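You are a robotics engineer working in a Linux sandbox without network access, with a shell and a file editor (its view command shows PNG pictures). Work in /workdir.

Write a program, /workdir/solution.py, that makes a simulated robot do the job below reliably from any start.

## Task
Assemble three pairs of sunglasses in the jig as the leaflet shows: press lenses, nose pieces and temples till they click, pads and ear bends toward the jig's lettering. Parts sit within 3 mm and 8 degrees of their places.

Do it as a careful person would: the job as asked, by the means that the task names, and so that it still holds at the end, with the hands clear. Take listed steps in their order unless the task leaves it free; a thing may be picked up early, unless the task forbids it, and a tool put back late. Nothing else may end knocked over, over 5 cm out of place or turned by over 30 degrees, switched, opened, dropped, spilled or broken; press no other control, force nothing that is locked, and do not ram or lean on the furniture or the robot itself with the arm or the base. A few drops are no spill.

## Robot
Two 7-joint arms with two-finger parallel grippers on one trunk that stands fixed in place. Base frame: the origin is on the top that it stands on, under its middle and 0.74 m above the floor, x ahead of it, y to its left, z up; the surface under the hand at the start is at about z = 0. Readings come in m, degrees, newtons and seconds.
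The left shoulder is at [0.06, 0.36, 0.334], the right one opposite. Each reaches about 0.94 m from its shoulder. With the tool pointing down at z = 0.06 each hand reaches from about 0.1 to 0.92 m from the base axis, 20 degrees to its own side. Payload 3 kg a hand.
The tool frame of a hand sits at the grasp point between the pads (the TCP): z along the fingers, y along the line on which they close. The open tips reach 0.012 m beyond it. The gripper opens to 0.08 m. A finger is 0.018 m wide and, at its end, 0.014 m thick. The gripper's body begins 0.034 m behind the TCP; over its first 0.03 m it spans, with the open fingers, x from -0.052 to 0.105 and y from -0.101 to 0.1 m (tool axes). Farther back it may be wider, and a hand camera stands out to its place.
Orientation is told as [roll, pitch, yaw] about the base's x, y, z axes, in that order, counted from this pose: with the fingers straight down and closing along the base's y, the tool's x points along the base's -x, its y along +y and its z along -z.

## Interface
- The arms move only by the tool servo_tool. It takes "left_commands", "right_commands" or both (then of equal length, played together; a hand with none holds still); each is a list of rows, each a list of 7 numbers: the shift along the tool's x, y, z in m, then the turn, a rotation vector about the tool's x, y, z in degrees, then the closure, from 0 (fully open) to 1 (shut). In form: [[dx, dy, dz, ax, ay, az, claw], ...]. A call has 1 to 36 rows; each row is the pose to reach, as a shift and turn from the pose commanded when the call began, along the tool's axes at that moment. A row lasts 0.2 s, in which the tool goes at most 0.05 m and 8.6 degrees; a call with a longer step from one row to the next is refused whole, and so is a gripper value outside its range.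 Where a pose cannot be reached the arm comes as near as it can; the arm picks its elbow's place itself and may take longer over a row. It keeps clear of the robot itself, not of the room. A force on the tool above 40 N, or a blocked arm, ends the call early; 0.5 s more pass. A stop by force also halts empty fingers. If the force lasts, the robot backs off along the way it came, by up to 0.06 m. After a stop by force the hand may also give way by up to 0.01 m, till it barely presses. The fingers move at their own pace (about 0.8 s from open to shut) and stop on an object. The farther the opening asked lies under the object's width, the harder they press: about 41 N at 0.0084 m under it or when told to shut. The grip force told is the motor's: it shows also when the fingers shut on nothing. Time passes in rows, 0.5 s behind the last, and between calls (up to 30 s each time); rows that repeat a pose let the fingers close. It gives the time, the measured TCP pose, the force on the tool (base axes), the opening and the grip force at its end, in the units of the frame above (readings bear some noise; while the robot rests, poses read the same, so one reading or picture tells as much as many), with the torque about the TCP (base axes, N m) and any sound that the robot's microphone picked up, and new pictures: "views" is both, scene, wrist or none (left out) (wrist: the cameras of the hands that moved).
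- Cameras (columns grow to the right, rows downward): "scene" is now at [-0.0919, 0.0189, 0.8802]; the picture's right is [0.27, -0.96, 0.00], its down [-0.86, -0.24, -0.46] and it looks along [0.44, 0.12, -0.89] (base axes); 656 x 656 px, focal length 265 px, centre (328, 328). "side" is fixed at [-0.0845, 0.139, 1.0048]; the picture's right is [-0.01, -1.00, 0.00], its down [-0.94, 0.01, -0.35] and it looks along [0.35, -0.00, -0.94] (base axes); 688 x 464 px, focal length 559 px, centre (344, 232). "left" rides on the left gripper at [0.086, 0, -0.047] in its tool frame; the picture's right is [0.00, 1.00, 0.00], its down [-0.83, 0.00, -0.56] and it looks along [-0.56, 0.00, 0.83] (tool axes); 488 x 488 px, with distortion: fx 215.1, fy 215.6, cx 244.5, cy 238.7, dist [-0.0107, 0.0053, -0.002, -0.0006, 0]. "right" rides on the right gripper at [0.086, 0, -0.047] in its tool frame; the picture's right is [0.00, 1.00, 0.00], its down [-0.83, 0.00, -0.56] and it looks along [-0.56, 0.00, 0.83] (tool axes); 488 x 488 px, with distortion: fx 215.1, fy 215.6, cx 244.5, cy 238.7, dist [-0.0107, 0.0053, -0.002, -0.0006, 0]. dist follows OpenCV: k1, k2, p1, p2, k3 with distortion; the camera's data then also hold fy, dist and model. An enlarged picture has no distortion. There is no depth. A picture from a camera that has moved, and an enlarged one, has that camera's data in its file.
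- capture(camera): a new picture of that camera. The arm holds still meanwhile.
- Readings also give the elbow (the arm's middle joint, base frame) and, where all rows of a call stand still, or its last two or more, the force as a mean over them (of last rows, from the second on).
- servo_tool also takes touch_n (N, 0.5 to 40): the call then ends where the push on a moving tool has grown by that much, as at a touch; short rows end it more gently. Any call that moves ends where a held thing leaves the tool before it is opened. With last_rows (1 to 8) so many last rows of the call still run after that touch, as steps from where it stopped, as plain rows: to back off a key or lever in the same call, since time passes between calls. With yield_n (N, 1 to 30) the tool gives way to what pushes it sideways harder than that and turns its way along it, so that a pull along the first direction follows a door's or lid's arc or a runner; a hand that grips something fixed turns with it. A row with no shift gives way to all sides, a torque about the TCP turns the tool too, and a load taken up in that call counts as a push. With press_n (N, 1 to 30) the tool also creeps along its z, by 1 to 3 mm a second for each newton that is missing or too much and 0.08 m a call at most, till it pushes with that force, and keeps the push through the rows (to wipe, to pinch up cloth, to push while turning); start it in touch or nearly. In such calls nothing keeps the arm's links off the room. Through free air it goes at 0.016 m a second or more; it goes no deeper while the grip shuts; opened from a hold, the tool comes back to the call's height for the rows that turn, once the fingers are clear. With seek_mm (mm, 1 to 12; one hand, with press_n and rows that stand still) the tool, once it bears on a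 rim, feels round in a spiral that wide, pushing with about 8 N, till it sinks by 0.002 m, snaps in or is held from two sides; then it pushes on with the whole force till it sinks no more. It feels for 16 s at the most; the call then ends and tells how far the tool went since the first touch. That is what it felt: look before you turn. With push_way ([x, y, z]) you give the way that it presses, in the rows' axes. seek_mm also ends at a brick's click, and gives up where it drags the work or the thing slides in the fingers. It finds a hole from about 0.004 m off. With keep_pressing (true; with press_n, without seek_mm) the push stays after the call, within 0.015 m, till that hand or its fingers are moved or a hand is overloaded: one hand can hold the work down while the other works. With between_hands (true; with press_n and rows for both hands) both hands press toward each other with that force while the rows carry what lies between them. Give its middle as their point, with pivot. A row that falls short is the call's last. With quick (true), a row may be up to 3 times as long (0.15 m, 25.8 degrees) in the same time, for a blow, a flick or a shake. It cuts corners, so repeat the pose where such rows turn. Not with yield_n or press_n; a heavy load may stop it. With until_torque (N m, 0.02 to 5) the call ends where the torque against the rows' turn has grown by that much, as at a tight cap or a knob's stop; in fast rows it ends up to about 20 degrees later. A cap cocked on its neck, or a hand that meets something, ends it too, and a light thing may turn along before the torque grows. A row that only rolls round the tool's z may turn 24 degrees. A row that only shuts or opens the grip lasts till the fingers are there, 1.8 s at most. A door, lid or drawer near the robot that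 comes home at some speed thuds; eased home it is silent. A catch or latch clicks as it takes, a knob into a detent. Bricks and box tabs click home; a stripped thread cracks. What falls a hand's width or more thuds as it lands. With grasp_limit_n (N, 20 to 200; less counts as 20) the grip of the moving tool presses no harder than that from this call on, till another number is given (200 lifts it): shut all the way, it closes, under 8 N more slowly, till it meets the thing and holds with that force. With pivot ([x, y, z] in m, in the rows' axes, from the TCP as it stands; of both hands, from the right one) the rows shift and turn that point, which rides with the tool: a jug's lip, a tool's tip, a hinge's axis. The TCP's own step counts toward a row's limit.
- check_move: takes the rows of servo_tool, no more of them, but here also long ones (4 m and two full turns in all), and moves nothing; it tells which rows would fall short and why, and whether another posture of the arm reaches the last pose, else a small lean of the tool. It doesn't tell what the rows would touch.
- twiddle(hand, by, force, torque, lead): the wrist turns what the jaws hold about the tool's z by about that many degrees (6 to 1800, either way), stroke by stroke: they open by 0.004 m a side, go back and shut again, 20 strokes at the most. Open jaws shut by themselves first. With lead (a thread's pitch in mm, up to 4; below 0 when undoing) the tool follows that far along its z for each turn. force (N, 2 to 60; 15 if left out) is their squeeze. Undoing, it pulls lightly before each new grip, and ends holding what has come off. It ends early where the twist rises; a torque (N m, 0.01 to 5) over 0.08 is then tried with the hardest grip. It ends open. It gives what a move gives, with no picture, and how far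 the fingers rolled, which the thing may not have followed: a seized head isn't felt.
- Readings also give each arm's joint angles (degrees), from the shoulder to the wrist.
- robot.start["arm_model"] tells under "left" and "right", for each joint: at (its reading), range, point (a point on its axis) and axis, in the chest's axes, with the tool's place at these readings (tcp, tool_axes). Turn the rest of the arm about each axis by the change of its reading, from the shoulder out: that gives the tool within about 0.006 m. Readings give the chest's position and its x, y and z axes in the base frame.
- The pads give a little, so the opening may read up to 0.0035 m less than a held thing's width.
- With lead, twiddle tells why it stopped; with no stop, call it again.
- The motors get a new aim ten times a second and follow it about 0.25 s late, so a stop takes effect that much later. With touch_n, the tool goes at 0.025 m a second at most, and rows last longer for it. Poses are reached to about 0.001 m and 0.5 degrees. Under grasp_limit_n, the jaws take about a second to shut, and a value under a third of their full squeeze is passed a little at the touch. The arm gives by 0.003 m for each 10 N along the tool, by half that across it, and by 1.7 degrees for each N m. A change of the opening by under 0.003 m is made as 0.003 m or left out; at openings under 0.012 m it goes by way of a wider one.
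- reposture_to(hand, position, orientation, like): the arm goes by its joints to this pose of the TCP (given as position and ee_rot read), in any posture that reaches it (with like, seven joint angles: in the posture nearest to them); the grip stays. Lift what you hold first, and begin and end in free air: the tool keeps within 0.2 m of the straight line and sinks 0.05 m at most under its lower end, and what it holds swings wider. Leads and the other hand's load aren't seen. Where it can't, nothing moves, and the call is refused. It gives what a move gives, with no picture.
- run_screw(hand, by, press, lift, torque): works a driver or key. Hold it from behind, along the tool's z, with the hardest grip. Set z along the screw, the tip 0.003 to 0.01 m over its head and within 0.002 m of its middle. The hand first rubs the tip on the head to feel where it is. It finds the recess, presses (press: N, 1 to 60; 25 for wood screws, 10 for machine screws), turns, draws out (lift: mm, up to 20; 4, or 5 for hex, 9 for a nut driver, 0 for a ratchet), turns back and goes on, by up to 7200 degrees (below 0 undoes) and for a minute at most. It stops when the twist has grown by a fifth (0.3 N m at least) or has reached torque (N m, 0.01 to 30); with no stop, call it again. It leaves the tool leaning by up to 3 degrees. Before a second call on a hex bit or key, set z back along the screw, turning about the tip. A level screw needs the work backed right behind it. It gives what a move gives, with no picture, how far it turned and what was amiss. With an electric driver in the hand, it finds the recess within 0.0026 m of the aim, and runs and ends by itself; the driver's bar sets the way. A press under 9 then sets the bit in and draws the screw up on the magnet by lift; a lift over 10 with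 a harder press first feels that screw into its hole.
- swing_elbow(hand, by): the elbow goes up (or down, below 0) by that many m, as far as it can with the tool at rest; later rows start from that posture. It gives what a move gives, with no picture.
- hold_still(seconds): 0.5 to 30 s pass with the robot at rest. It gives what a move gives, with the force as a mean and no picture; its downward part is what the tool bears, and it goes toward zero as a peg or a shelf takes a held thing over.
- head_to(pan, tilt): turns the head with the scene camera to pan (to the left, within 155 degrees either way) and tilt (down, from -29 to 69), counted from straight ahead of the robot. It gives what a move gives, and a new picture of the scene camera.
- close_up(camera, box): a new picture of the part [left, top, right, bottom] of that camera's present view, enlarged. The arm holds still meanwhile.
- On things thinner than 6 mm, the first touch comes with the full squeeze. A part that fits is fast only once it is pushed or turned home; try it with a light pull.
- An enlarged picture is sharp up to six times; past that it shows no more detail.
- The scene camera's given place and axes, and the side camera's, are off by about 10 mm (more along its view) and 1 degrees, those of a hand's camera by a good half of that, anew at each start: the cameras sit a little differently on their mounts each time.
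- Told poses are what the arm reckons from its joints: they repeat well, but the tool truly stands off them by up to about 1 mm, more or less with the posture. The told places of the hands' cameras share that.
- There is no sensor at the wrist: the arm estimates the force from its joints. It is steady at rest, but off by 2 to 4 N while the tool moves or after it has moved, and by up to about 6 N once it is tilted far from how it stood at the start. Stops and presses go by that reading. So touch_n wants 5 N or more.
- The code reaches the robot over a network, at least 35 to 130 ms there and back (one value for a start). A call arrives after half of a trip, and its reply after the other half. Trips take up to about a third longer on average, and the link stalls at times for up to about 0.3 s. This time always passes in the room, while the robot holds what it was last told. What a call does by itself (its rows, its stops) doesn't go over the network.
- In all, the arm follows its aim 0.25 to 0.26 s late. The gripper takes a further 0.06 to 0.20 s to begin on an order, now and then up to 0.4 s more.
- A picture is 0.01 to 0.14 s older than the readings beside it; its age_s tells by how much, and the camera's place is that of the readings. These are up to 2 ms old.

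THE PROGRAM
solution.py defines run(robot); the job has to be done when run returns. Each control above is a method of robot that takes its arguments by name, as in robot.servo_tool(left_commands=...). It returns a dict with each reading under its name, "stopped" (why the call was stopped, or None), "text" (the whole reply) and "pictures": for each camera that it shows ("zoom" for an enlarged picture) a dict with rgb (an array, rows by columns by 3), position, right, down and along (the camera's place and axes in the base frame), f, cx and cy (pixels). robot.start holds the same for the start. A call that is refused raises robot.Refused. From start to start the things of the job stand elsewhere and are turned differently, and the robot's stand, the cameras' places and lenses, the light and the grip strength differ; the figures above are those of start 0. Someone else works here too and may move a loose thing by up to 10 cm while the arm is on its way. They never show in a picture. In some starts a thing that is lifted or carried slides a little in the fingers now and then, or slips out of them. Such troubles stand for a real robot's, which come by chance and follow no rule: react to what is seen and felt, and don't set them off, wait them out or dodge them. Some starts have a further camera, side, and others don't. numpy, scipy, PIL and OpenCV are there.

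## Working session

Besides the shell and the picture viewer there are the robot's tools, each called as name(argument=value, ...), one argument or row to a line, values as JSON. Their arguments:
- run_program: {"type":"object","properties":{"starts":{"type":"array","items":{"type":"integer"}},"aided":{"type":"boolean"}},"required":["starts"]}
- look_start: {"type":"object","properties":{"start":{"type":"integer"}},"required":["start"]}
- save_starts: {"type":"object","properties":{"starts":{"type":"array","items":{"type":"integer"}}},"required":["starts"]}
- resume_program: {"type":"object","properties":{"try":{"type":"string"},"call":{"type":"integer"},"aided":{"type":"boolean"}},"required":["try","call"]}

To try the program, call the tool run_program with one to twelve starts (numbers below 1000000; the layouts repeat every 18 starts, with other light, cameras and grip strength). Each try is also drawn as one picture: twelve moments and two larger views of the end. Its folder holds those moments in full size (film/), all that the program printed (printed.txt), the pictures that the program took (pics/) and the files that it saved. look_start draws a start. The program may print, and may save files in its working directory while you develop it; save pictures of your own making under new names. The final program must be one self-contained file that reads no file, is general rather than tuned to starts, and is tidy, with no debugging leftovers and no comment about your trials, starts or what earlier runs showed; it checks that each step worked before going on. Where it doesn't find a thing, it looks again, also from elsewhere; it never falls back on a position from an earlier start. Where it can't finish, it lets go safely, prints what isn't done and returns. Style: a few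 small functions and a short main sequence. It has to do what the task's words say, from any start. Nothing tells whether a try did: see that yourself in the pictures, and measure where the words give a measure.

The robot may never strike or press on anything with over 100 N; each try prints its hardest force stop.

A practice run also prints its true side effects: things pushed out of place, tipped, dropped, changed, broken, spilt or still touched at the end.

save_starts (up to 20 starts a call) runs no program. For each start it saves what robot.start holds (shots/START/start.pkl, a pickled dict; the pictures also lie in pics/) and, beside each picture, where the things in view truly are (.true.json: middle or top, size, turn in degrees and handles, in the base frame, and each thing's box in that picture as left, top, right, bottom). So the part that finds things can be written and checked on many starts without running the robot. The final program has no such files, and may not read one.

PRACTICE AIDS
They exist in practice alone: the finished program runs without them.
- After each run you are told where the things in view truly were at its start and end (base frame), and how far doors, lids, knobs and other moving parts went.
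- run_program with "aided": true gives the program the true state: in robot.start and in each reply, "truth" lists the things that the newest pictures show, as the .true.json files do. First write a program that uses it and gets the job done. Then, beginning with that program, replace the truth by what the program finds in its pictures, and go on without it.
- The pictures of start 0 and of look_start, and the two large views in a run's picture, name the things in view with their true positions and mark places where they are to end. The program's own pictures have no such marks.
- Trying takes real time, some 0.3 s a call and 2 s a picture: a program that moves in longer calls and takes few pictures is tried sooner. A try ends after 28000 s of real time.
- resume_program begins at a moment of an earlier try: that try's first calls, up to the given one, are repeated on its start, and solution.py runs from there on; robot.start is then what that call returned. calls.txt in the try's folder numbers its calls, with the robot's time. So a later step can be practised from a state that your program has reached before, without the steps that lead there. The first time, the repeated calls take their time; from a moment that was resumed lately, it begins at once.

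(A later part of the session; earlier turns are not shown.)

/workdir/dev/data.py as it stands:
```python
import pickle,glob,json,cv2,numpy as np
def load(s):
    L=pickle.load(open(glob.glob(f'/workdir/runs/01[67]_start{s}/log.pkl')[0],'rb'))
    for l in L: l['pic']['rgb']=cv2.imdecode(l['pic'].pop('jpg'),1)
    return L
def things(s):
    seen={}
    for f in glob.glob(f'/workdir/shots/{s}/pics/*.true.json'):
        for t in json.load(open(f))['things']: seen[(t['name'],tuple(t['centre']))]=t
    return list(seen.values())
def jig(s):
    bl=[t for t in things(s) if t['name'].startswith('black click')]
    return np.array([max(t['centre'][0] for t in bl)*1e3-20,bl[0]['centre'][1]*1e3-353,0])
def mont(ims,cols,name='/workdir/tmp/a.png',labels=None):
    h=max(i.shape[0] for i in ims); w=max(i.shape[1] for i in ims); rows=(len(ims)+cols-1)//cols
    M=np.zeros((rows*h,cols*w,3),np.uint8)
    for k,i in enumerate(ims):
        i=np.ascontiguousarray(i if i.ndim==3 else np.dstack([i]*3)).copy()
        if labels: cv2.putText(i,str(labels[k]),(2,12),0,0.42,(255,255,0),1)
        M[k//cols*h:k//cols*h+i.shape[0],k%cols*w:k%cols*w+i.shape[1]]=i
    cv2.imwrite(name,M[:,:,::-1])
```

```bash
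cd /workdir && cat src/30_vision.py; cat dev/hooks.py; cat build.sh; cat tmp/modes.txt
```

```text
# ---------------------------------------------------------------- vision

TRAITS = np.array([[1 / 3, 1, 0], [1 / 3, -1, -1], [1 / 3, 0, 1]], np.float32)


class Picture:
    """An image, its pinhole camera, the colour it gives to grey, and the (shape, pose) pairs in its way."""

    def __init__(self, image, camera, focal, centre, grey=160, blockers=()):
        self.image, self.camera, self.focal, self.centre = image, camera, focal, centre
        self.grey, self.blockers = grey, blockers

    def project(self, points):
        local = (points - place(self.camera)) @ self.camera[:3, :3]
        return local[..., :2] / np.maximum(local[..., 2:], 1) * self.focal + self.centre

    def shows(self, points):
        pixels = self.project(points)
        seen = ((pixels > 3) & (pixels < np.array(self.image.shape[1::-1]) - 4)).all(1)
        for shape, pose in self.blockers:
            seen &= ~shape.hides(apply(inv(pose), points), place(inv(pose) @ self.camera))
        return seen

    def around(self, point, radius, grain):
        """The part round a point, turned to face it and resampled to a grain in mm a pixel."""
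        sight = point - place(self.camera)
        right = unit(np.cross(self.camera[:3, 1], sight))
        axes = np.c_[right, np.cross(unit(sight), right), unit(sight)]
        return self.warped(axes, norm(sight) / grain, np.full(2, radius / grain), np.full(2, int(2 * radius / grain)))

    def warped(self, axes, focal, centre, size):
        """The view from the same place with other axes and another lens."""
        def lens(f, c):
            return np.array([[f, 0, c[0]], [0, f, c[1]], [0, 0, 1]])
        fine = int(np.clip(np.ceil(self.focal / focal), 1, 6))
        mapping = lens(focal * fine, (centre + .5) * fine - .5) @ axes.T @ self.camera[:3, :3]
        image = cv2.warpPerspective(self.image, mapping @ inv(lens(self.focal, self.centre)), tuple(size * fine),
                                    flags=cv2.INTER_LINEAR, borderMode=cv2.BORDER_REPLICATE)
        image = cv2.resize(image, tuple(size), interpolation=cv2.INTER_AREA)
        return Picture(image, frame(place(self.camera), axes), focal, centre, self.grey)

    def from_above(self, point, size, grain):
        """A map of the level square round a point, in which things keep their size wherever they lie."""
        sight = (point - place(self.camera)) @ DOWN[:3, :3] / grain
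        return self.warped(DOWN[:3, :3], sight[2], size / 2 - sight[:2], np.full(2, size))

    def tones(self):
        return cv2.GaussianBlur(np.sqrt(self.image.astype(np.float32)), (0, 0), 0.9)

    def edge_field(self):
        """For each pixel a complex number: how surely an edge runs there, at twice the angle of its normal."""
        tones = self.tones()
        slope = cv2.Sobel(tones, cv2.CV_32F, 1, 0, scale=1 / 8) + 1j * cv2.Sobel(tones, cv2.CV_32F, 0, 1, scale=1 / 8)
        field = (slope ** 2).sum(2)
        strength = np.sqrt(np.abs(field))
        return field / (strength + 1e-6) / (strength + 0.3)


def sample(image, pixels):
    rows, columns = (np.clip(pixels[..., k] + .5, 0, image.shape[1 - k] - 1).astype(int) for k in (1, 0))
    return image[rows, columns]


def seen_outline(shape, pose, picture, count):
    points, along = shape.outline(place(inv(pose) @ picture.camera), count)
    seen = picture.shows(apply(pose, points))
    return points[seen], along[seen]


def edge_pixels(picture, poses, points, along):
    """Where edge points fall in the picture, and their normals there as complex numbers."""
    pixels = picture.project(apply(poses, points))
    tangent = (picture.project(apply(poses, points + along / 10)) - pixels) @ (1, 1j)
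    return pixels, 1j * tangent / (np.abs(tangent) + 1e-9)


def doubt(pose, picture, spread):
    """The covariance of a pose from its spread along and about its axes, and along the line of sight."""
    sight = np.r_[unit(place(inv(pose) @ picture.camera)), 0, 0, 0] * spread[6]
    return np.diag(np.square(spread[:6])) + np.outer(sight, sight)


def climb(shape, guess, pictures, spread, grains, pivot):
    """Improves a rough pose by drawing many round it and following those that best lie on edges."""
    centred = guess @ pivot
    mean, scatter = np.zeros(6), doubt(centred, pictures[0], spread)
    prior, margin = inv(scatter), 2.5 * np.trace(scatter[:3, :3]) ** .5
    pose = guess
    for grain in grains:
        views = []
        for picture in pictures:
            patch = picture.around(apply(pose, shape.middle)[0], 1.1 * shape.radius + margin, grain)
            views.append((patch, patch.edge_field(), seen_outline(shape, pose, picture, 200)))
        for _ in range(4):
            steps = rng.multivariate_normal(mean, scatter, 200)
            poses = centred @ untwist(steps) @ inv(pivot)
            scores = -0.002 * (steps @ prior * steps).sum(1)
            for patch, field, outline in views:
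                pixels, normals = edge_pixels(patch, poses, *outline)
                scores += (sample(field, pixels) * normals.conj() ** 2).real.sum(1) / 150 / len(views)
            best = steps[np.argsort(-scores)[:16]]
            mean, scatter = best.mean(0), 0.7 * np.cov(best.T) + 0.3 * scatter
        pose = centred @ untwist(mean) @ inv(pivot)
    return pose


def nearest_edges(tones, pixels, normals, reach):
    """Along each normal, the distance to the likeliest edge within about reach pixels, and a weight for it."""
    steps = np.arange(-2 * reach - 2, 2 * reach + 2.1, .5)
    line = (pixels @ (1, 1j))[:, None] + normals[:, None] * steps
    values = cv2.remap(tones, line.real.astype(np.float32), line.imag.astype(np.float32), cv2.INTER_CUBIC,
                       borderMode=cv2.BORDER_REPLICATE)
    slope = norm(values[:, 2:] - values[:, :-2], axis=2)
    before, here, after, steps = slope[:, :-2], slope[:, 1:-1], slope[:, 2:], steps[2:-2]
    merit = (here >= before) * (here > after) * np.minimum(here, .6) * np.exp(-(steps / reach) ** 2 / 2)
    best = np.arange(len(merit)), merit.argmax(1)
    nudge = (before - after)[best] / np.minimum((before - 2 * here + after)[best], -1e-9) / 4
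    return steps[best[1]] + np.clip(nudge, -.5, .5), np.clip((merit[best] - .06) / .3, 0, 1)


def polish(shape, guess, pictures, spread, grain, pivot=np.eye(4)):
    """Fits the shape's edges to the nearest edges in the pictures."""
    centred = guess @ pivot
    patches = [picture.around(apply(guess, shape.middle)[0], 1.15 * shape.radius + 5, grain) for picture in pictures]
    tones = [patch.tones() for patch in patches]
    step, prior = np.zeros(6), 3 * inv(doubt(centred, pictures[0], spread))
    for reach in (3, 2.5, 2, 1.5, 1.5):
        poses = centred @ untwist(step + np.eye(7, 6, -1) / 100) @ inv(pivot)
        table = np.zeros((0, 8))
        for picture, patch, tone in zip(pictures, patches, tones):
            pixels, normals = edge_pixels(patch, poses, *seen_outline(shape, poses[0], picture, 400))
            if normals.size:
                slopes = ((pixels[1:] - pixels[0]) @ (1, 1j) * normals[0].conj()).real * 100
                table = np.vstack([table, np.column_stack([*slopes, *nearest_edges(tone, pixels[0], normals[0], reach)])])
        slopes, gaps, weights, change = table[:, :6], table[:, 6], table[:, 7], np.zeros(6)
        for _ in range(6):
            trust = weights / (1 + (2 * (gaps - slopes @ change) / reach) ** 2)
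            change = np.linalg.solve(slopes.T * trust @ slopes + prior, slopes.T * trust @ gaps - prior @ step)
        step += change
    return centred @ untwist(step) @ inv(pivot)


def fit(shape, guess, pictures, spread, grain, pivot=None):
    """The pose near a guess that suits the pictures best.

    The spread counts in the frame of a pivot, or else at the shape's middle along the base's axes."""
    pivot = frame(shape.middle, guess[:3, :3].T) if pivot is None else pivot
    rough = climb(shape, guess, pictures, spread, (4 * grain, 2.5 * grain, 1.5 * grain), pivot)
    return polish(shape, rough, pictures, spread, grain, pivot)


def support(shape, pose, picture, grain):
    """From 0 to 1, how well the picture shows the shape's edges on all of its sides."""
    patch = picture.around(apply(pose, shape.middle)[0], 1.15 * shape.radius + 5, grain)
    pixels, normals = edge_pixels(patch, pose, *seen_outline(shape, pose, picture, 400))
    if len(pixels) < 30:
        return 0
    gaps, weights = nearest_edges(patch.tones(), pixels, normals, 1.5)
    found = weights / (1 + gaps ** 2) * (np.cos(np.angle(sample(patch.edge_field(), pixels) / normals ** 2)) > .6)
    outward = normals * np.sign(((pixels - patch.centre) @ (1, 1j) / normals).real)
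    sides = (np.angle(outward) / np.pi * 3 + 3).astype(int) % 6
    counts = np.bincount(sides)
    return np.exp(np.average(np.log(np.bincount(sides, found) / (counts + 1e-9) + .02), weights=np.minimum(counts, 12)))


def solve_mount(jig, jig_views, finger_views):
    """The error in a camera's told place, and the jig's pose, from (told camera, fitted pose) pairs."""
    def gaps(view, pose, mount, marks):
        camera, seen = view
        a, b = apply(inv(camera) @ seen, marks), apply(inv(camera @ mount) @ pose, marks)
        return ((a[:, :2] / a[:, 2:] - b[:, :2] / b[:, 2:]) * a[:, 2:]).ravel()

    def residuals(x):
        mount, pose = untwist(x[:6]), jig @ untwist([*x[6:9], 0, 0, x[9]])
        pads = np.vstack([rectangle(0, 0, z, 9, 25) for z in (-5, 12)])
        return np.concatenate([*[gaps(view, pose, mount, rectangle(0, 0, 10, 110, 90)) for view in jig_views],
                               *[4 * gaps(view, np.eye(4), mount, pads) for view in finger_views],
                               x[:6] * np.repeat([.03, .3], 3)])

    x = least_squares(residuals, np.zeros(10), loss='soft_l1', f_scale=.4).x
    return untwist(x[:6]), jig @ untwist([*x[6:9], 0, 0, x[9]])


def skin_colours(shape, pose, picture, count=150):
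    points = apply(pose, shape.skin(place(inv(pose) @ picture.camera), count))
    return sample(picture.image, picture.project(points[picture.shows(points)]))


def traits(colours, grey):
    """The logarithms of brightness, redness and blueness."""
    return np.log(colours / grey + .03).astype(np.float32) @ TRAITS


def likeness(colours, grey, tint):
    """How well colours suit a tint, which is a mean and a spread of their traits."""
    return np.exp(-(((traits(colours, grey) - tint[0]) / tint[1]) ** 2).sum(-1) / 2).astype(np.float32)


def silhouette(picture, tint):
    """A picture of only those patches that have a tint's hue, without the edges that show through them."""
    found = traits(cv2.GaussianBlur(picture.image, (0, 0), .7), picture.grey)
    hue = found @ (0, 1, 1j) / complex(*tint[0][1:])
    share = np.clip([3 * hue.real - .6, 2 - np.abs(np.angle(hue)) / .45, 3 + 4 * (tint[0][0] - found[..., 0])], 0, 1).prod(0)
    image = 160 * np.exp(share[..., None] * (tint[0] @ inv(TRAITS)))
    return Picture(image.astype(np.uint8), picture.camera, picture.focal, picture.centre, 160, picture.blockers)


def bow(picture, pose, half_width):
    """The thickness of a thin thing seen along a pose's x, and how far its middle bows toward the pose's -z."""
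    across, up = np.meshgrid(np.linspace(-1, 1, 25), np.arange(-9, 9.1, .25))
    tones = sample(picture.tones(), picture.project(apply(pose, np.stack([0 * up, across * half_width, up], -1))))
    cover = np.clip(norm(tones - np.linspace(tones[0], tones[-1], len(tones)), axis=2) / 2 - .4, 1e-6, 1)
    return cover.sum(0).mean() / 4, np.polyfit(across[0], (cover * up).sum(0) / cover.sum(0), 2)[0]


def correlate(spectrum, pixels, values):
    """The mean of a map times the values at some pixels, for every shift of those pixels."""
    template = np.zeros(spectrum.shape, np.complex64)
    columns, rows = np.round(pixels - len(spectrum) / 2).astype(int).T
    np.add.at(template, (rows, columns), values / len(pixels))
    return spectrum * fft.fft2(template).conj()


def matches(shape, tint, attitudes, picture, point, reach, grain):
    """Rough poses within reach of a point, from the best match of outline and colour on."""
    size = fft.next_fast_len(int(2 * (reach + 1.3 * shape.radius) / grain))
    view = picture.from_above(point, size, grain)
    edges = fft.fft2(view.edge_field().astype(np.complex64))
    colour = fft.fft2(likeness(view.image, picture.grey, tint))
    surround = correlate(colour, view.project(oval(*point, shape.radius, shape.radius)), -.4)
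    poses, scores = frame(point) @ np.array(attitudes) @ shift(*-shape.middle), []
    for pose in poses:
        eye = place(inv(pose) @ view.camera)
        pixels, normals = edge_pixels(view, pose, *shape.outline(eye, int(12 * shape.radius / grain)))
        inside = correlate(colour, view.project(apply(pose, shape.skin(eye, 100))), .6)
        scores.append(fft.ifft2(correlate(edges, pixels, normals ** 2) + inside + surround).real)
    best, choice = np.max(scores, 0), np.argmax(scores, 0)
    rows, columns = np.nonzero(best == cv2.dilate(best, np.ones((9, 9))))
    offsets = np.c_[size / 2 - columns, rows - size / 2, 0 * rows] * grain
    return [frame(offsets[k]) @ poses[choice[rows[k], columns[k]]] for k in np.argsort(-best[rows, columns])
            if np.abs(offsets[k]).max() <= reach]




# ================================================================ DEV HOOKS
import os, pickle, time, traceback, sys
np.set_printoptions(suppress=True, linewidth=200, precision=1)
_G = dict(n=0, t=0, pic=0, truth=None, quiet=0, cell=None)
def say(*a):
    with open('log.txt', 'a') as f: f.write('%4d %5.0f %4.0f ' % (_G['n'], _G['t'], time.process_time()) + ' '.join(str(x) for x in a) + '\n')
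def _show(T): return '%s%s' % (place(T).round(1), Rotation.from_matrix(T[:3, :3]).as_euler('xyz', degrees=True).round(1))
def _rel(T):
    c = _G['cell']; return _show(T if c is None or c.jig is None else inv(c.jig) @ T)
class _Proxy:
    def __init__(s, r): s.r, s.start, s.Refused = r, r.start, r.Refused
    def __getattr__(s, name):
        def call(**kw):
            try: r = getattr(s.r, name)(**kw)
            except s.r.Refused as e:
                _G['n'] += 1; say('   REFUSED', name, str(e)[:200], {k: np.round(v, 3) for k, v in kw.items() if k in ('position', 'like')}); raise
            _G['n'] += 1; _G['t'] = r.get('t', _G['t'])
            if _G['t'] > 3600: raise RuntimeError('dev time cap')
            if r.get('truth') is not None: _G['truth'] = r['truth']
            if name != 'close_up':
                h = kw.get('hand') or ('left' if 'left_commands' in kw else 'right')
                extra = [l for l in r['text'].split('\n') if l and not l.startswith(('left_', 'right_', 't:', 'chest', 'head', 'truth', 'left joints', 'right joints', 'stopped in', 'stops so'))]
                say('   .', name[:5], h[0], {k: v for k, v in kw.items() if k.endswith('_n') or k.endswith('_mm')} or '', np.array(r[h + '_position']) * 1e3, np.array(r[h + '_ee_rot']).round().astype(int),
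                    'F', np.array(r[h + '_contact_force']).round().astype(int), 'w%.1f' % (r[h + '_gripper_width'] * 1e3), 'q%s' % np.array(r[h + '_joint angles']).round().astype(int) if name[0] == 'r' else '',
                    ' | '.join(extra)[:200], ('STOP ' + r['stopped'][-110:]) if r['stopped'] else '')
            return r
        return call
def _wrap(owner, name, after=None, before=None):
    f = getattr(owner, name) if owner else globals()[name]
    def g(*a, **k):
        if before: before(*a, **k)
        r = f(*a, **k)
        try: after and after(r, *a, **k)
        except Exception as e: say('HOOK ERROR', name, repr(e))
        return r
    setattr(owner, name, g) if owner else globals().__setitem__(name, g)
def _snapped(P, arm, *a, **k):
    _G['pic'] += 1; P.id = _G['pic']; os.makedirs('p', exist_ok=True)
    pickle.dump(dict(png=cv2.imencode('.jpg', P.image[:, :, ::-1], [1, 96])[1], camera=P.camera, focal=P.focal, centre=P.centre, grey=P.grey, tool=arm.pose, hand=arm.name,
                     blockers=[(s.triangles, T) for s, T in P.blockers], truth=_G['truth']), open('p/%d.pkl' % P.id, 'wb'))
    say('   pic', P.id, arm.name[0])
def _name(shape):
    return next((k.name for k in KINDS if k.shape is shape), 'JIG' if shape is JIG else 'STATION' if shape is STATION else 'SHEET' if shape is SHEET else 'fingers')
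def _fitted(T, shape, guess, pictures, *a, **k):
    with open('fits.pkl', 'ab') as f: pickle.dump((_name(shape), [p.id for p in pictures], guess, T, a), f)
    if not _G['quiet']: say('  fit', _name(shape), [p.id for p in pictures], _rel(T), 'd', twist(inv(guess) @ T), 'sup %.2f' % support(shape, T, pictures[0], .45))
def _true(part):
    key = part.kind.name.replace(' front', ' sunglass').replace(' temple', ' click')
    T = [t for t in _G['truth'] or [] if key in t['name']]
    if not T: return ''
    t = min(T, key=lambda t: norm(np.array(t['centre']) * 1e3 - part.middle()))
    return 'TRUE d%s tilt %s' % (part.middle() - np.array(t['centre']) * 1e3, t['tilt'])
def _hush(*a, **k): _G['quiet'] += 1
def _sighted(found, kind, pictures, *a, **k):
    _G['quiet'] -= 1
    with open('sight.pkl', 'ab') as f: pickle.dump((kind.name, [p.id for p in pictures], [(p.merit, p.pose) for p in found]), f)
    if found and (found[0].merit > .1 or len(pictures) > 1):
        say('  sight', kind.name, [p.id for p in pictures], ' '.join('%.2f' % p.merit for p in found), _rel(found[0].pose), _true(found[0]))
def _planned(k, move):
    say(' plan', move.kind.name, k and '%s cost %.1f open %d%s pick %s' % (k.stop.arm.name, k.grip.cost, k.grip.opening, ' rough' * k.grip.rough, _rel(k.stop.pose @ DOWN)))
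def _state(cell, seat):
    say('WORK', seat.kind.name, seat.colour, seat.place)
    os.makedirs('s', exist_ok=True)
    pickle.dump(dict(jig=cell.jig, leaflet=cell.leaflet, arm=cell.arm and cell.arm.name, arms=[(a.mount, a.grey, a.claw, a.aim, a.joints) for a in cell.arms], pic=_G['pic'], n=_G['n'],
                     parts=[(p.kind.name, p.pose, p.merit, p.seat and (p.seat.colour, p.seat.place), p.tries) for p in cell.parts], tumbled=[p.may_have_tumbled for p in cell.parts]), open('s/%d.pkl' % _G['n'], 'wb'))
_wrap(None, 'silhouette', lambda r, p, *a: setattr(r, 'id', p.id)); _wrap(Arm, 'snap', _snapped); _wrap(None, 'fit', _fitted); _wrap(None, 'sightings', _sighted, _hush); _wrap(Move, 'pick', _planned); _wrap(None, 'work_on', None, _state)
_wrap(Cell, '__init__', lambda r, c, *a: _G.update(cell=c))
_wrap(Cell, 'calibrate', lambda r, c, arm: say('CALIB', arm.name, twist(arm.mount).round(2).tolist(), _show(c.jig), arm.grey))
_wrap(Cell, 'read_rack', lambda r, c: say('RACK', [(p.kind.name[:3], round(float(p.merit), 2)) for p in c.parts]))
_wrap(Cell, 'search', lambda r, c, *a, **k: say('SEARCHED missing', [k.name for k in c.missing()]))
_wrap(None, 'measure_hold', lambda r, arm, *a: say(' HOLD', arm.held.kind.name, twist(inv(_G['g0']) @ arm.grip.pose)), lambda arm, *a: _G.update(g0=arm.grip.pose))
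_wrap(Arm, 'lower', lambda r, arm, goal: arm.held and say(' GAP', arm.held.kind.name, '%.1f' % (r - 2)))
_wrap(None, 'press_home', lambda r, c, part, *a: say(' PRESSED', part.kind.name, r))
_wrap(None, 'insert', lambda r, c, part, *a: say('DONE', part.kind.name, _rel(part.pose)))
_wrap(None, 'lies_at', lambda r, p, goal: misfit(p, goal) < 10 and say(' YAW', p.kind.name, r, twist(inv(goal) @ p.pose), '%.1f' % misfit(p, goal), [t['yaw'] for t in _G['truth'] or [] if norm(np.array(t['centre']) * 1e3 - p.middle()) < 8]))
_wrap(None, 'nudge', None, lambda c, part: say(' ASIDE', 'NUDGE'))
_wrap(None, 'set_aside', None, lambda c, part: say(' ASIDE', part.kind.name))
_wrap(None, 'hand_over', lambda r, c, g: say(' PASSED', twist(inv(g.pose) @ c.arm.grip.pose), 'w', c.arm.width), lambda c, g: say(' ASIDE', 'RELAY'))
_wrap(None, 'bow', lambda r, *a: say('  bow', np.round(r, 2).tolist()))
_wrap(None, 'check_side', lambda r, c: say(' ASIDE', 'side %s' % ('flipped' if (inv(_G['g1']) @ c.arm.grip.pose)[2, 2] < 0 else 'same')), lambda c: _G.update(g1=c.arm.grip.pose))
_wrap(None, 'set_on', None, lambda c, way, gap: say('  put', _rel(way.stop.pose @ DOWN), 'goal', _rel(way.goal)))
def print(*a): say('PRINT', *a); a[0].startswith('Trying') or sys.stdout.write(' '.join(map(str, a))[:90] + '\n')
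def _modes(mode):
    """practice faults: flip = lenses put upside down, dropX = parts let fall while carried, tossX = the same from a steeply leaning hand"""
    R = np.random.default_rng(_G['start']); all_steps = list(STEPS); dropped = Counter()
    if mode == 'flip':
        STEPS[:] = all_steps[:2]
        def spoil(cell, seats):
            for kind in LENS.values() if seats is all_steps[1] else []:
                try:
                    part = max(loose(cell, kind), key=lambda p: p.pose[2, 2]); say('WORK spoil', kind.name)
                    measure(cell, part); m = move_aside(cell, part); down = m.goals[:, 2, 2] < 0
                    m = Move(cell, part, m.goals[down][:12], turns('y', [0]), m.costs[:1, down][:, :12]); m.may_pass = lambda: True
                    m.second_grips = None; gs = [g._replace(pose=kind.flips[1] @ g.pose) for g in kind.grips if g.cost < 1.2]
                    m.seconds = cache(lambda arm: sorted([(6 + c + w.grip.cost, w) for c, w in filter(None, [m.way(arm, g, arm.parked) for g in gs])], key=first))
                    if not (k := m.pick()): continue
                    take(cell, part, k); stop = deliver(m, 8); let_go(cell.arm, stop)
                    part.pose = shift(z=1) @ part.pose @ kind.flips[1]; part.may_have_tumbled = True; part.tries = -2
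                except Mishap as e: say('PRINT spoil', e); recover(cell, e)
        _wrap(None, 'do_step', None, spoil)
    if mode == 'nose': STEPS[:] = [all_steps[0], all_steps[2]]
    if mode[:4] in ('drop', 'toss'):
        k = 'FLNT'.index(mode[4]); STEPS[:] = [all_steps[i] for i in sorted({0, k})]
        def drop(cell, way, gap):
            arm = cell.arm; part = arm.held; stop = way.stop
            if gap < 8 and part.kind in [s.kind for s in all_steps[k]] and dropped[part.kind] < (3 if k == 2 else 1) and sum(dropped.values()) < 3:
                dropped[part.kind] += 1; blend = R.uniform(0, 1)
                joints = arm.joints + blend * (stop.joints - arm.joints); pose = arm.chain.forward(joints[None])[0][0]
                pose = shift(z=25) @ pose @ turn('y', R.uniform(-25, 25)); joints = arm.chain.solve(pose, joints[None])[0][0]
                if mode[:4] == 'toss':
                    tries = [frame(place(cell.jig) + (R.uniform(-190, -150), R.uniform(-80, 80), 95)) @ yaw @ turn('y', -80) @ DOWN for yaw in yaws(20)]
                    room = cell.room(arm); tries = [t for t in tries if room.around_hand(t[None])[0] > 10]
                    offer = cheapest([(0, (t, t, arm.joints)) for t in tries], room.posture)
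                    if offer: pose, joints = offer[1].pose, offer[1].joints
                cell.go(Stop(arm, pose, pose, joints)); say('PRINT DROP', part.kind.name)
                arm.robot.servo_tool(**{arm.name + '_commands': [[0] * 6 + [max(0, 1 - (arm.width + 25) / 80)]] * 3}); arm.play([arm.aim] * 6)
        _wrap(None, 'set_on', None, drop)
def _which(robot):
    """the start's number, by its saved first picture"""
    best = (9, 0)
    for n in dict(l.split() for l in open('/workdir/tmp/modes.txt')):
        S = pickle.load(open(f'/workdir/shots/{n}/start.pkl', 'rb'))
        best = min(best, (sum(np.abs(np.subtract(S['pictures'][c]['position'], robot.start['pictures'][c]['position'])).sum() for c in ('left', 'right', 'scene')), int(n)))
    return best[1] if best[0] < .001 else 0
_run = run
def run(robot):
    proxy = _Proxy(robot); _G['start'] = _which(robot)
    _modes(dict(l.split() for l in open('/workdir/tmp/modes.txt')).get(str(_G['start']), ''))
    if os.path.exists('/workdir/tmp/resume.txt'):
        folder, n = open('/workdir/tmp/resume.txt').read().split()
        S = pickle.load(open(f'/workdir/runs/{folder}/s/{n}.pkl', 'rb')); first = pickle.load(open(f'/workdir/runs/{folder}/start.pkl', 'rb'))
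        _G.update(n=S['n'], pic=S['pic']); proxy.start = first
        def prepare(c):
            c.leaflet = S['leaflet']; c.set_jig(S['jig']); c.arm = next((a for a in c.arms if a.name == S['arm']), None)
            for a, (a.mount, a.grey, a.claw, a.aim, _) in zip(c.arms, S['arms']): a.read(robot.start)
            for name, pose, m, seat, tries in S['parts']:
                p = Part(next(k for k in KINDS if k.name == name), pose, m); p.tries = tries; p.may_have_tumbled = S.get('tumbled', [0] * 99)[len(c.parts)]; c.parts.append(p)
                p.seat = seat and next(s for step in STEPS for s in step if s.kind is p.kind and (s.colour, s.place[1]) == (seat[0], seat[1][1]))
        Cell.prepare = prepare
    else:
        pickle.dump(dict(robot.start), open('start.pkl', 'wb'))
    try: _run(proxy)
    except Exception:
        say(traceback.format_exc()); sys.stdout.write(traceback.format_exc()[-200:])
    say('END')
#!/bin/bash
# build.sh [dev]: joins src/*.py into sol.py (for offline tests) and, with an argument, into solution.py
cd /workdir; cat src/*.py > dev/sol.py
[ "$1" = final ] && cp dev/sol.py solution.py
[ "$1" = dev ] && cat dev/sol.py dev/hooks.py > solution.py
exit 0
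37 dropT
39 dropT
40 tossL
44 tossF
45 tossF
42 dropN
```

```bash
cd /workdir && cat dev/tools.py tmp/why.py dev/ev.sh dev/ed.py; ls tmp dev runs | head -150
```

```text
import sys; sys.path.insert(0,'/workdir/dev')
import pickle,time,glob,numpy as np,cv2
import sol; from sol import *
import data; from data import mont
np.set_printoptions(suppress=True,linewidth=170,precision=2)
def told(p): 
    u,_,vt=np.linalg.svd(np.array([p['right'],p['down'],p['along']]).T); return frame(np.array(p['position'])*1e3,u@vt)
def pic(l,e=np.eye(4)):
    p=l['pic']; return Picture(p['rgb'],told(p)@e,p['f'],np.array([p['cx'],p['cy']])-.5)
def draw(P,items,sc=1,count=1500):
    im=cv2.resize(P.image,None,fx=sc,fy=sc,interpolation=cv2.INTER_CUBIC if sc>=1 else cv2.INTER_AREA)
    for it in items:
        shape,pose=it[:2]; col=it[2] if len(it)>2 else (0,255,255)
        pts,_=seen_outline(shape,pose,P,count); q=np.round((P.project(apply(pose,pts))+.5)*sc-.5).astype(int)
        im[q[:,1],q[:,0]]=col
    return im
def show(T): return '%s %s'%(place(T).round(1),Rotation.from_matrix(T[:3,:3]).as_euler('xyz',degrees=True).round(1))
def stations(s,D=None):
    M=pickle.load(open('/workdir/tmp/M.pkl','rb')); D=D or data.load(s); out=[]
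    for dy in(-330,-110,110,330):
        ls=[l for l in D if l['tag']==f'tile{dy}']
        if ls:
            P=stitch([pic(l,M[s,ls[0]['hand']][0]) for l in ls]); P.tool=ls[0]['T']; out.append(P)
    return out
def ortho(P,x0,x1,y0,y1,z,res,o=(0,0),step=20):
    gx=np.arange(x1,x0,-res)-res/2; gy=np.arange(y1,y0,-res)-res/2
    X=np.stack([*np.meshgrid(gx+o[0],gy+o[1],indexing='ij'),np.full((len(gx),len(gy)),z)],-1)
    im=cv2.remap(P.image,P.project(X).astype(np.float32),None,cv2.INTER_LINEAR); ov=im.copy()
    if not step: return im
    for x in range(int(np.ceil(x0/step))*step,int(x1)+1,step): t=int((x1-x)/res); cv2.line(ov,(0,t),(9999,t),(0,255,255)); cv2.putText(im,str(x),(0,t-1),0,.35,(255,255,255))
    for y in range(int(np.ceil(y0/step))*step,int(y1)+1,step): t=int((y1-y)/res); cv2.line(ov,(t,0),(t,9999),(0,255,255)); cv2.putText(im,str(y),(t+1,10),0,.35,(255,255,255))
    return cv2.addWeighted(im,.8,ov,.2,0)
def stitch(tiles):
    """One picture from enlarged parts of the same view."""
    focal = tiles[0].focal
    boxes = [(-.5 - tile.centre, np.array(tile.image.shape[1::-1]) - .5 - tile.centre) for tile in tiles]
    corners = np.array([np.array(pair) * focal / tile.focal for pair, tile in zip(boxes, tiles)])
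    centre, size = -corners[:, 0].min(0) - .5, np.ptp(corners, axis=(0, 1)).round().astype(int)
    image = np.zeros((size[1], size[0], 3), np.uint8)
    for tile in tiles:
        scale = focal / tile.focal
        mapping = np.c_[np.eye(2) * scale, centre - tile.centre * scale]
        cv2.warpAffine(tile.image, mapping, tuple(size), image, borderMode=cv2.BORDER_TRANSPARENT)
    return Picture(image, tiles[0].camera, focal, centre, tiles[0].grey, tiles[0].blockers)



# ---- replay of logged runs
class _Rob:
    def __init__(s,start): s.start=start
def rundir(r): return glob.glob(f'/workdir/runs/{r}*')[0] if '/' not in r else r
def state(r,n=None):
    d=rundir(r); ns=sorted(int(f.split('/')[-1][:-4]) for f in glob.glob(d+'/s/*.pkl')); n=max(k for k in ns if n is None or k<=n)
    S=pickle.load(open(f'{d}/s/{n}.pkl','rb')); c=Cell(_Rob(pickle.load(open(d+'/start.pkl','rb')))); c.leaflet=S.get('leaflet',shift(160)); c.set_jig(S['jig'])
    c.arm=next((a for a in c.arms if a.name==S['arm']),None)
    for a,(a.mount,a.grey,a.claw,a.aim,a.joints) in zip(c.arms,S['arms']): a.pose=a.aim
    for name,pose,m,seat,tries in S['parts']:
        p=Part(KIND[name],pose,m); p.tries=tries; c.parts.append(p)
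        p.seat=seat and next(s for step in STEPS for s in step if s.kind is p.kind and (s.colour,s.place[1])==(seat[0],seat[1][1]))
    return c
KIND={k.name:k for k in KINDS}
def lpic(r,i):
    D=pickle.load(open(f'{rundir(r)}/p/{i}.pkl','rb')); bl=[]
    for t,T in D['blockers']: s=Shape.__new__(Shape); s.triangles=t; bl.append((s,T))
    P=Picture(np.ascontiguousarray(cv2.imdecode(D['png'],1)[:,:,::-1]),D['camera'],D['focal'],D['centre'],D['grey'],bl); P.tool=D['tool']; P.hand=D['hand']; P.truth=D['truth']; P.id=i; return P
def stream(f):
    out=[]
    try:
        with open(f,'rb') as h:
            while True: out.append(pickle.load(h))
    except (EOFError,FileNotFoundError): return out
def annotated(r,i,sc=1):
    P=lpic(r,i); d=rundir(r); items=[]
    for name,ids,g,T,a in stream(d+'/fits.pkl'):
        if i in ids and (name in KIND or name=='JIG'): items.append((KIND[name].shape if name in KIND else JIG,T))
    S=[(KIND[name].shape,f[0][1]) for name,ids,f in stream(d+'/sight.pkl') if i in ids and f and f[0][0]>.1]
    if any(i in ids for _,ids,_ in stream(d+'/sight.pkl')): items=S
    return draw(P,items,sc,300)
import sys; sys.path.insert(0,'/workdir/dev')
from tools import *
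def why(room,pose,hand,load,jb):
    points = room.points[norm(room.points[:, :2] - place(pose)[:2], axis=1) < 240]
    sn = clearance(pose[None], hand, points, 4)[0]
    if sn<.2: return 'snug%.1f'%sn
    line = frame(np.outer(np.arange(8, 210, 8), UP)) @ pose
    overhead = points[points[:, 2] > max(35, place(pose)[2] - 20)]
    r = np.minimum(clearance(line, hand, points), clearance(line@load[1], load[0], overhead))
    free = (np.minimum.accumulate(r) > .2) & (np.minimum(r, clearance(line@load[1], load[0], points)) > 5)
    h = np.nonzero(free[4:])[0] + 4
    if not len(h): return 'line'
    ch=room.arm.chain; hover=line[h[0]]
    high=ch.postures(hover)
    if not len(high): return 'noIK'
    low,us=ch.solve(pose,high)
    if not us.any(): return 'noIKlow'
    rm=room.around_arm(np.vstack([high,low])).reshape(2,-1).min(0)
    o=room.posture(pose,hover,jb)
    if o: return 'OK%.1f'%o[0]
    return 'post '+' '.join('r%d/j%d/q%d'%(a,b,c) for a,b,c,u in zip(rm,np.abs(high-low).max(1),low[:,2],us) if u)
def table(c,part,pose=None,rough=False,arms=None,only=None):
    pose=part.pose if pose is None else pose; k=part.kind
    for a in arms or c.arms:
        room=c.room(a,part); C=Counter(); ex={}
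        for i,(tw,g) in enumerate([*product(k.twins,k.grips),*product([np.eye(4)],part.rough_grips() if rough else [])]):
            T=pose@tw@g.pose
            if T[2,2]<-.55 and abs(T[2,1])<.6:
                w=why(room,T,hand_boxes(g.width,g.opening),(k.box,inv(g.pose)),a.joints); key=w[:4].rstrip('0123456789.-'); C[key]+=1; ex.setdefault(key,[]).append((w,int(angle(-T[:3,2],UP)),round(float(g.cost),1)))
        print(a.name,dict(C)); 
        for key in ex:
            if key in('OK','post'): print('   ',ex[key][:6])
            if key=='snug': print('   best snug',max(ex[key],key=lambda e:float(e[0][4:])))
def first_state(r):
    ns=sorted(int(f.split('/')[-1][:-4]) for f in glob.glob(rundir(r)+'/s/*.pkl')); c=state(r,ns[0])
    for b in c.arms: b.joints,b.pose,b.width=b.parked,b.parking,30
    return c
def near(c,x,y): return min(c.parts,key=lambda p:norm(place(inv(c.jig)@p.pose)[:2]-(x,y)))
if __name__=='__main__':
    r,x,y=sys.argv[1],float(sys.argv[2]),float(sys.argv[3]); c=first_state(r); p=near(c,x,y)
    print(p.kind.name,show(p.pose),'%.2f'%p.merit); table(c,p,rough=len(sys.argv)>4)
#!/bin/bash
# ev.sh RUN FROM TO: two-view sightings, plans and events, short
awk -v a=$2 -v b=$3 '$1+0>=a && $1+0<=b' /workdir/runs/$1/log.txt | grep -E "sight [a-z ]*\[[0-9]+,|plan|put|PRINT|GAP|NUDGE|RELAY|PRESSED|SEARCHED|side " | grep -v "plan .* None" | cut -c1-5,16- | sed 's/\( 0\.[0-9][0-9]\)\( 0\.[0-9][0-9]\)*/\1/; s/\.[0-9]\([] ]\)/\1/g; s/\.\([] ]\)/\1/g; s/  */ /g; s/\[ /[/g; s/nose piece/N/; s/TRUE d\[[^]]*\]//; s/PRINT Trying again: //; s/put .* goal/ goal/' | cut -c1-120
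def sub(f,a,b,n=1):
    import glob
    f=glob.glob(f'/workdir/src/{f}*')[0] if '/' not in f else f
    s=open(f).read(); assert a in s,(f,a); open(f,'w').write(s.replace(a,b,n))
def between(f,a,b,new):
    import glob
    f=glob.glob(f'/workdir/src/{f}*')[0] if '/' not in f else f
    s=open(f).read(); i=s.index(a); j=s.index(b,i+1) if b else len(s); open(f,'w').write(s[:i]+new+s[j:])
dev:
__pycache__
ba.py
base0.py
collect.py
data.py
ed.py
ev.sh
exp1.py
exp2.py
geo.py
hooks.py
lg.sh
mot.py
sg.sh
sol.py
sum.sh
tools.py

runs:
002_start0
003_start2
004_start2
005_start0
005_start14
005_start3
006_start7
007_start7
008_start7
009_start7
010_start7
011_start7
012_start7
013_start7
014_start7
015_start10
015_start8
016_start0
016_start1
016_start2
016_start3
016_start4
016_start5
016_start6
016_start7
016_start8
017_start10
017_start11
017_start12
017_start13
017_start14
017_start15
017_start16
017_start17
017_start9
018_start7
019_start7
020_start3
020_start7
021_start8
022_start18
022_start19
022_start20
022_start23
022_start24
022_start26
022_start27
022_start29
022_start31
022_start33
022_start34
022_start35
023_start18
023_start20
023_start21
023_start22
023_start23
023_start28
024_start18
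024_start19
024_start20
024_start21
024_start22
024_start23
024_start24
024_start25
024_start28
024_start29
024_start34
024_start35
025_start12
025_start14
025_start23
025_start24
025_start25
025_start26
025_start27
025_start29
025_start31
025_start33
025_start34
025_start35
026_start26
027_start26
028_start14
030_start36
030_start37
030_start38
030_start39
030_start40
030_start41
030_start42
030_start43
030_start44
030_start45
030_start47
030_start52
031_start39
032_start0
033_start36
033_start37
033_start38
033_start39
033_start40
033_start41
033_start42
033_start44
033_start45
033_start47
033_start49
033_start55
035_start36
036_start37
036_start39
036_start40
036_start42
036_start44
036_start45
036_start46
036_start48
036_start50
036_start51
036_start53
036_start54

tmp:
E.pkl
FP.pkl
M.pkl
OV.pkl
```

```bash
cd /workdir && grep -n "WORK nose" runs/036_start46/log.txt | head -3; N=$(grep "WORK nose" runs/036_start46/log.txt | head -1 | awk '{print $1}'); dev/ev.sh 036_start46 $N 99999 | head -150
```

```text
1484:1057  1988  326 WORK nose piece cream (-64, 0, 23.8)
1519:1081  2034  342 WORK nose piece cream (-64, 0, 23.8)
1584:1132  2130  353 WORK nose piece red (8, 0, 23.8)
1057 PRESSED blue lens True
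1062 sight N [213, 214] 0.42 [5 -378 5][0 0 -165]  tilt 0
1062 plan N right cost 3 open 31 rough pick [11 -381 14][0 -0 -100]
1071  goal [-165 -294 4][0 0 90]
1072 a N slipped out of the fingers.
1081 sight N [217, 218] 0.36 [-35 -357 5][-89 19 -63]  tilt 90
1081 SEARCHED missing []
1085 sight N [219, 220] 0.47 [-210 -274 5][-0 0 -27]  tilt 0
1085 plan N right cost 2 open 26 pick [-216 -269 18][0 -20 169]
1099  goal [-64 0 23][-0 0 0]
1110 GAP N 1.2
1119 sight N [224, 225] 0.48 [-64 0 25][0 0 -0 ]  tilt 0
1132 PRESSED N True
1137 a N is no longer where it was.
1149 sight N [230, 231] 0.39 [-238 -181 5][0 0 53]  tilt 0
1149 SEARCHED missing []
1154 sight N [232, 233] 0.40 [-35 -357 5][-89 19 -62]  tilt 90
1154 plan N right cost 4 open 32 rough pick [-36 -351 15][0 24 39]
1162  goal [-162 -292 7][-52 10 116]
1169 GAP N 3.3
1183 sight N [236, 237] 0.34 [-166 -295 5][-89 17 111]  tilt 90
1183 plan N right cost 4 open 32 rough pick [-164 -300 13][-0 -0 29]
1196 a N slipped out of the fingers.
1203 SEARCHED missing []
1208 sight N [240, 241] 0.44 [-238 -181 6 ][0 0 52]  tilt 0
1208 plan N left cost 0 open 30 pick [-241 -189 15][-0 -20 -144]
1220  goal [-165 -334 4][0 0 90]
1229 GAP N 1.3
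1239 sight N [245, 246] 0.61 [-164 -333 4][-0 -0 88]  tilt 0
1239 plan N left cost 0 open 30 pick [-163 -342 15][0 -9 -108]
1249  goal [80 0 23][-0 0 -0]
1257 GAP N 1.7
1266 sight N [250, 251] 0.53 [79 -0 26][0 0 1]  tilt 0
1274 PRESSED N True
1279 sight N [252, 253] 0.54 [-170 -277 6][-0 -0 175]  tilt 180
1279 plan N right cost 0 open 30 pick [-161 -276 14][0 -0 157]
1291  goal [8 0 23][0 0 0]
1299 GAP N 0.6
1307 sight N [257, 258] 0.56 [8 0 23][0 -0 0]  tilt 180
1322 PRESSED N False
1337 PRESSED N False
1337 a N did not click.
1342 sight N [259, 260] 0.57 [8 0 23][-179 -0 -5]  tilt 180
1342 plan N right cost 5 open 31 rough pick [2 2 36][0 -35 69]
1351  goal [-164 -304 6][110 16 -84]
1352 a N slipped out of the fingers.
1359 sight N [263, 264] 0.52 [-18 -177 10][-0 0 -51]  tilt 180
1359 SEARCHED missing []
1363 sight N [265, 266] 0.51 [-18 -177 11][0 0 -51]  tilt 180
1363 plan N right cost 3 open 32 rough pick [-24 -175 19][0 -0 69]
1371  goal [-159 -180 4][0 0 -0]
1376 GAP N 0.1
1384 sight N [269, 270] 0.50 [-160 -180 5][0 0 0]  tilt 180
1384 plan N right cost 0 open 30 pick [-169 -182 14][0 -1 162]
1393  goal [8 0 23][0 0 -0]
1400 GAP N -0.1
1408 sight N [274, 275] 0.51 [8 -0 23][0 0 -0]  tilt 180
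1424 PRESSED N False
1439 PRESSED N False
1439 a N did not click.
1445 sight N [276, 277] 0.44 [8 0 24][-178 -0 0]  tilt 180
1445 plan N right cost 4 open 30 rough pick [2 0 34][0 -35 79]
1454  goal [-160 -178 6][110 17 3]
1461 GAP N 5.9
1469 sight N [280, 281] 0.46 [-160 -166 5][179 0 -30 ]  tilt 0
1469 plan N right cost 4 open 29 rough pick [-162 -158 17][-0 46 59]
1479 the fingers missed a N.
1485 sight N [283, 284] 0.51 [-175 -176 5][179 -0 -101]  tilt 0
1485 plan N right cost 3 open 31 rough pick [-167 -174 14][0 -0 139]
1493  goal [-159 -260 4][180 0 0]
1499 GAP N 0.9
1512 sight N [287, 288] 0.35 [-159 -259 5][179 -1 -1 ]  tilt 0
1512 plan N left cost 3 open 31 rough pick [-162 -252 14][0 -0 -120]
1522  goal [0 -380 4][180 0 0]
1530 GAP N 0.7
1543 sight N [291, 292] 0.46 [0 -379 6][-179 -0 -0]  tilt 0
1543 plan N right cost 3 open 31 rough pick [-3 -373 14][0 -0 -120]
1554  goal [-159 -220 4][180 0 0]
1562 GAP N 0.4
1575 sight N [295, 296] 0.29 [-159 -218 4][179 -0 0]  tilt 0
1575 plan N left cost 3 open 32 rough pick [-163 -213 14][0 -0 -120]
1584  goal [-41 -376 4][180 0 45]
1591 GAP N 0.3
1604 sight N [299, 300] 0.52 [-42 -375 6][179 -0 45]  tilt 0
1604 plan N right cost 4 open 31 rough pick [-48 -378 15][0 46 149]
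1613  goal [-163 -215 6][-110 16 84]
1620 GAP N 2.6
1633 sight N [303, 304] 0.32 [-161 -218 6][-89 17 90]  tilt 90
1633 plan N left cost 4 open 31 rough pick [-161 -224 14][0 12 179]
1642  goal [-10 -380 7][-53 14 -141]
1648 GAP N 0.9
1656 sight N [307, 308] 0.32 [-8 -385 5][-89 17 -152]  tilt 90
1656 plan N left cost 4 open 33 rough pick [-3 -385 13][0 -0 -90]
1664  goal [-165 -224 5][-90 17 -90 ]
1670 GAP N 1.0
1678 sight N [311, 312] 0.34 [-166 -225 6][-91 18 -90]  tilt 90
1678 plan N left cost 4 open 31 rough pick [-163 -219 15][0 35 -0]
1686  goal [236 295 6][-28 9 -47]
1693 GAP N 1.6
1703 sight N [315, 316] 0.43 [231 292 6 ][0 0 -48]  tilt 180
1703 plan N left cost 0 open 30 pick [224 298 14][-0 -0 113]
1711  goal [8 0 23][0 0 -0]
1721 GAP N 0.6
1737 sight N [320, 321] 0.44 [7 -0 23][1 1 0]  tilt 180
1752 PRESSED N False
1768 PRESSED N False
1768 a N did not click.
1774 sight N [322, 323] 0.55 [7 0 24][-179 0 -0]  tilt 180
1774 plan N right cost 5 open 30 rough pick [1 -1 37][0 -35 79]
1783  goal [-160 -341 6][110 17 -41]
1784 a N slipped out of the fingers.
1793 sight N [326, 327] 0.42 [-35 6 13][89 18 -106]  tilt 90
1793 SEARCHED missing []
1798 sight N [328, 329] 0.41 [-35 6 13][89 18 -106]  tilt 90
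1798 ASIDE NUDGE
1808 sight N [330, 331] 0.38 [-41 -28 13][-88 18 80]  tilt 90
1808 ASIDE NUDGE
1818 sight N [332, 333] 0.36 [-39 -39 13][-89 17 80]  tilt 90
1818 ASIDE NUDGE
1828 sight N [334, 335] 0.42 [-35 -72 13][-89 18 88]  tilt 90
1828 plan N right cost 4 open 31 rough pick [-35 -78 21][0 -12 -0]
1838  goal [-166 -215 7][-38 11 130]
1845 GAP N 2.2
1853 sight N [338, 339] 0.51 [-160 -212 5][0 -0 119]  tilt 0
1853 plan N right cost 0 open 30 pick [-155 -219 14][-0 0 -78]
1863  goal [8 0 23][0 0 -0]
```

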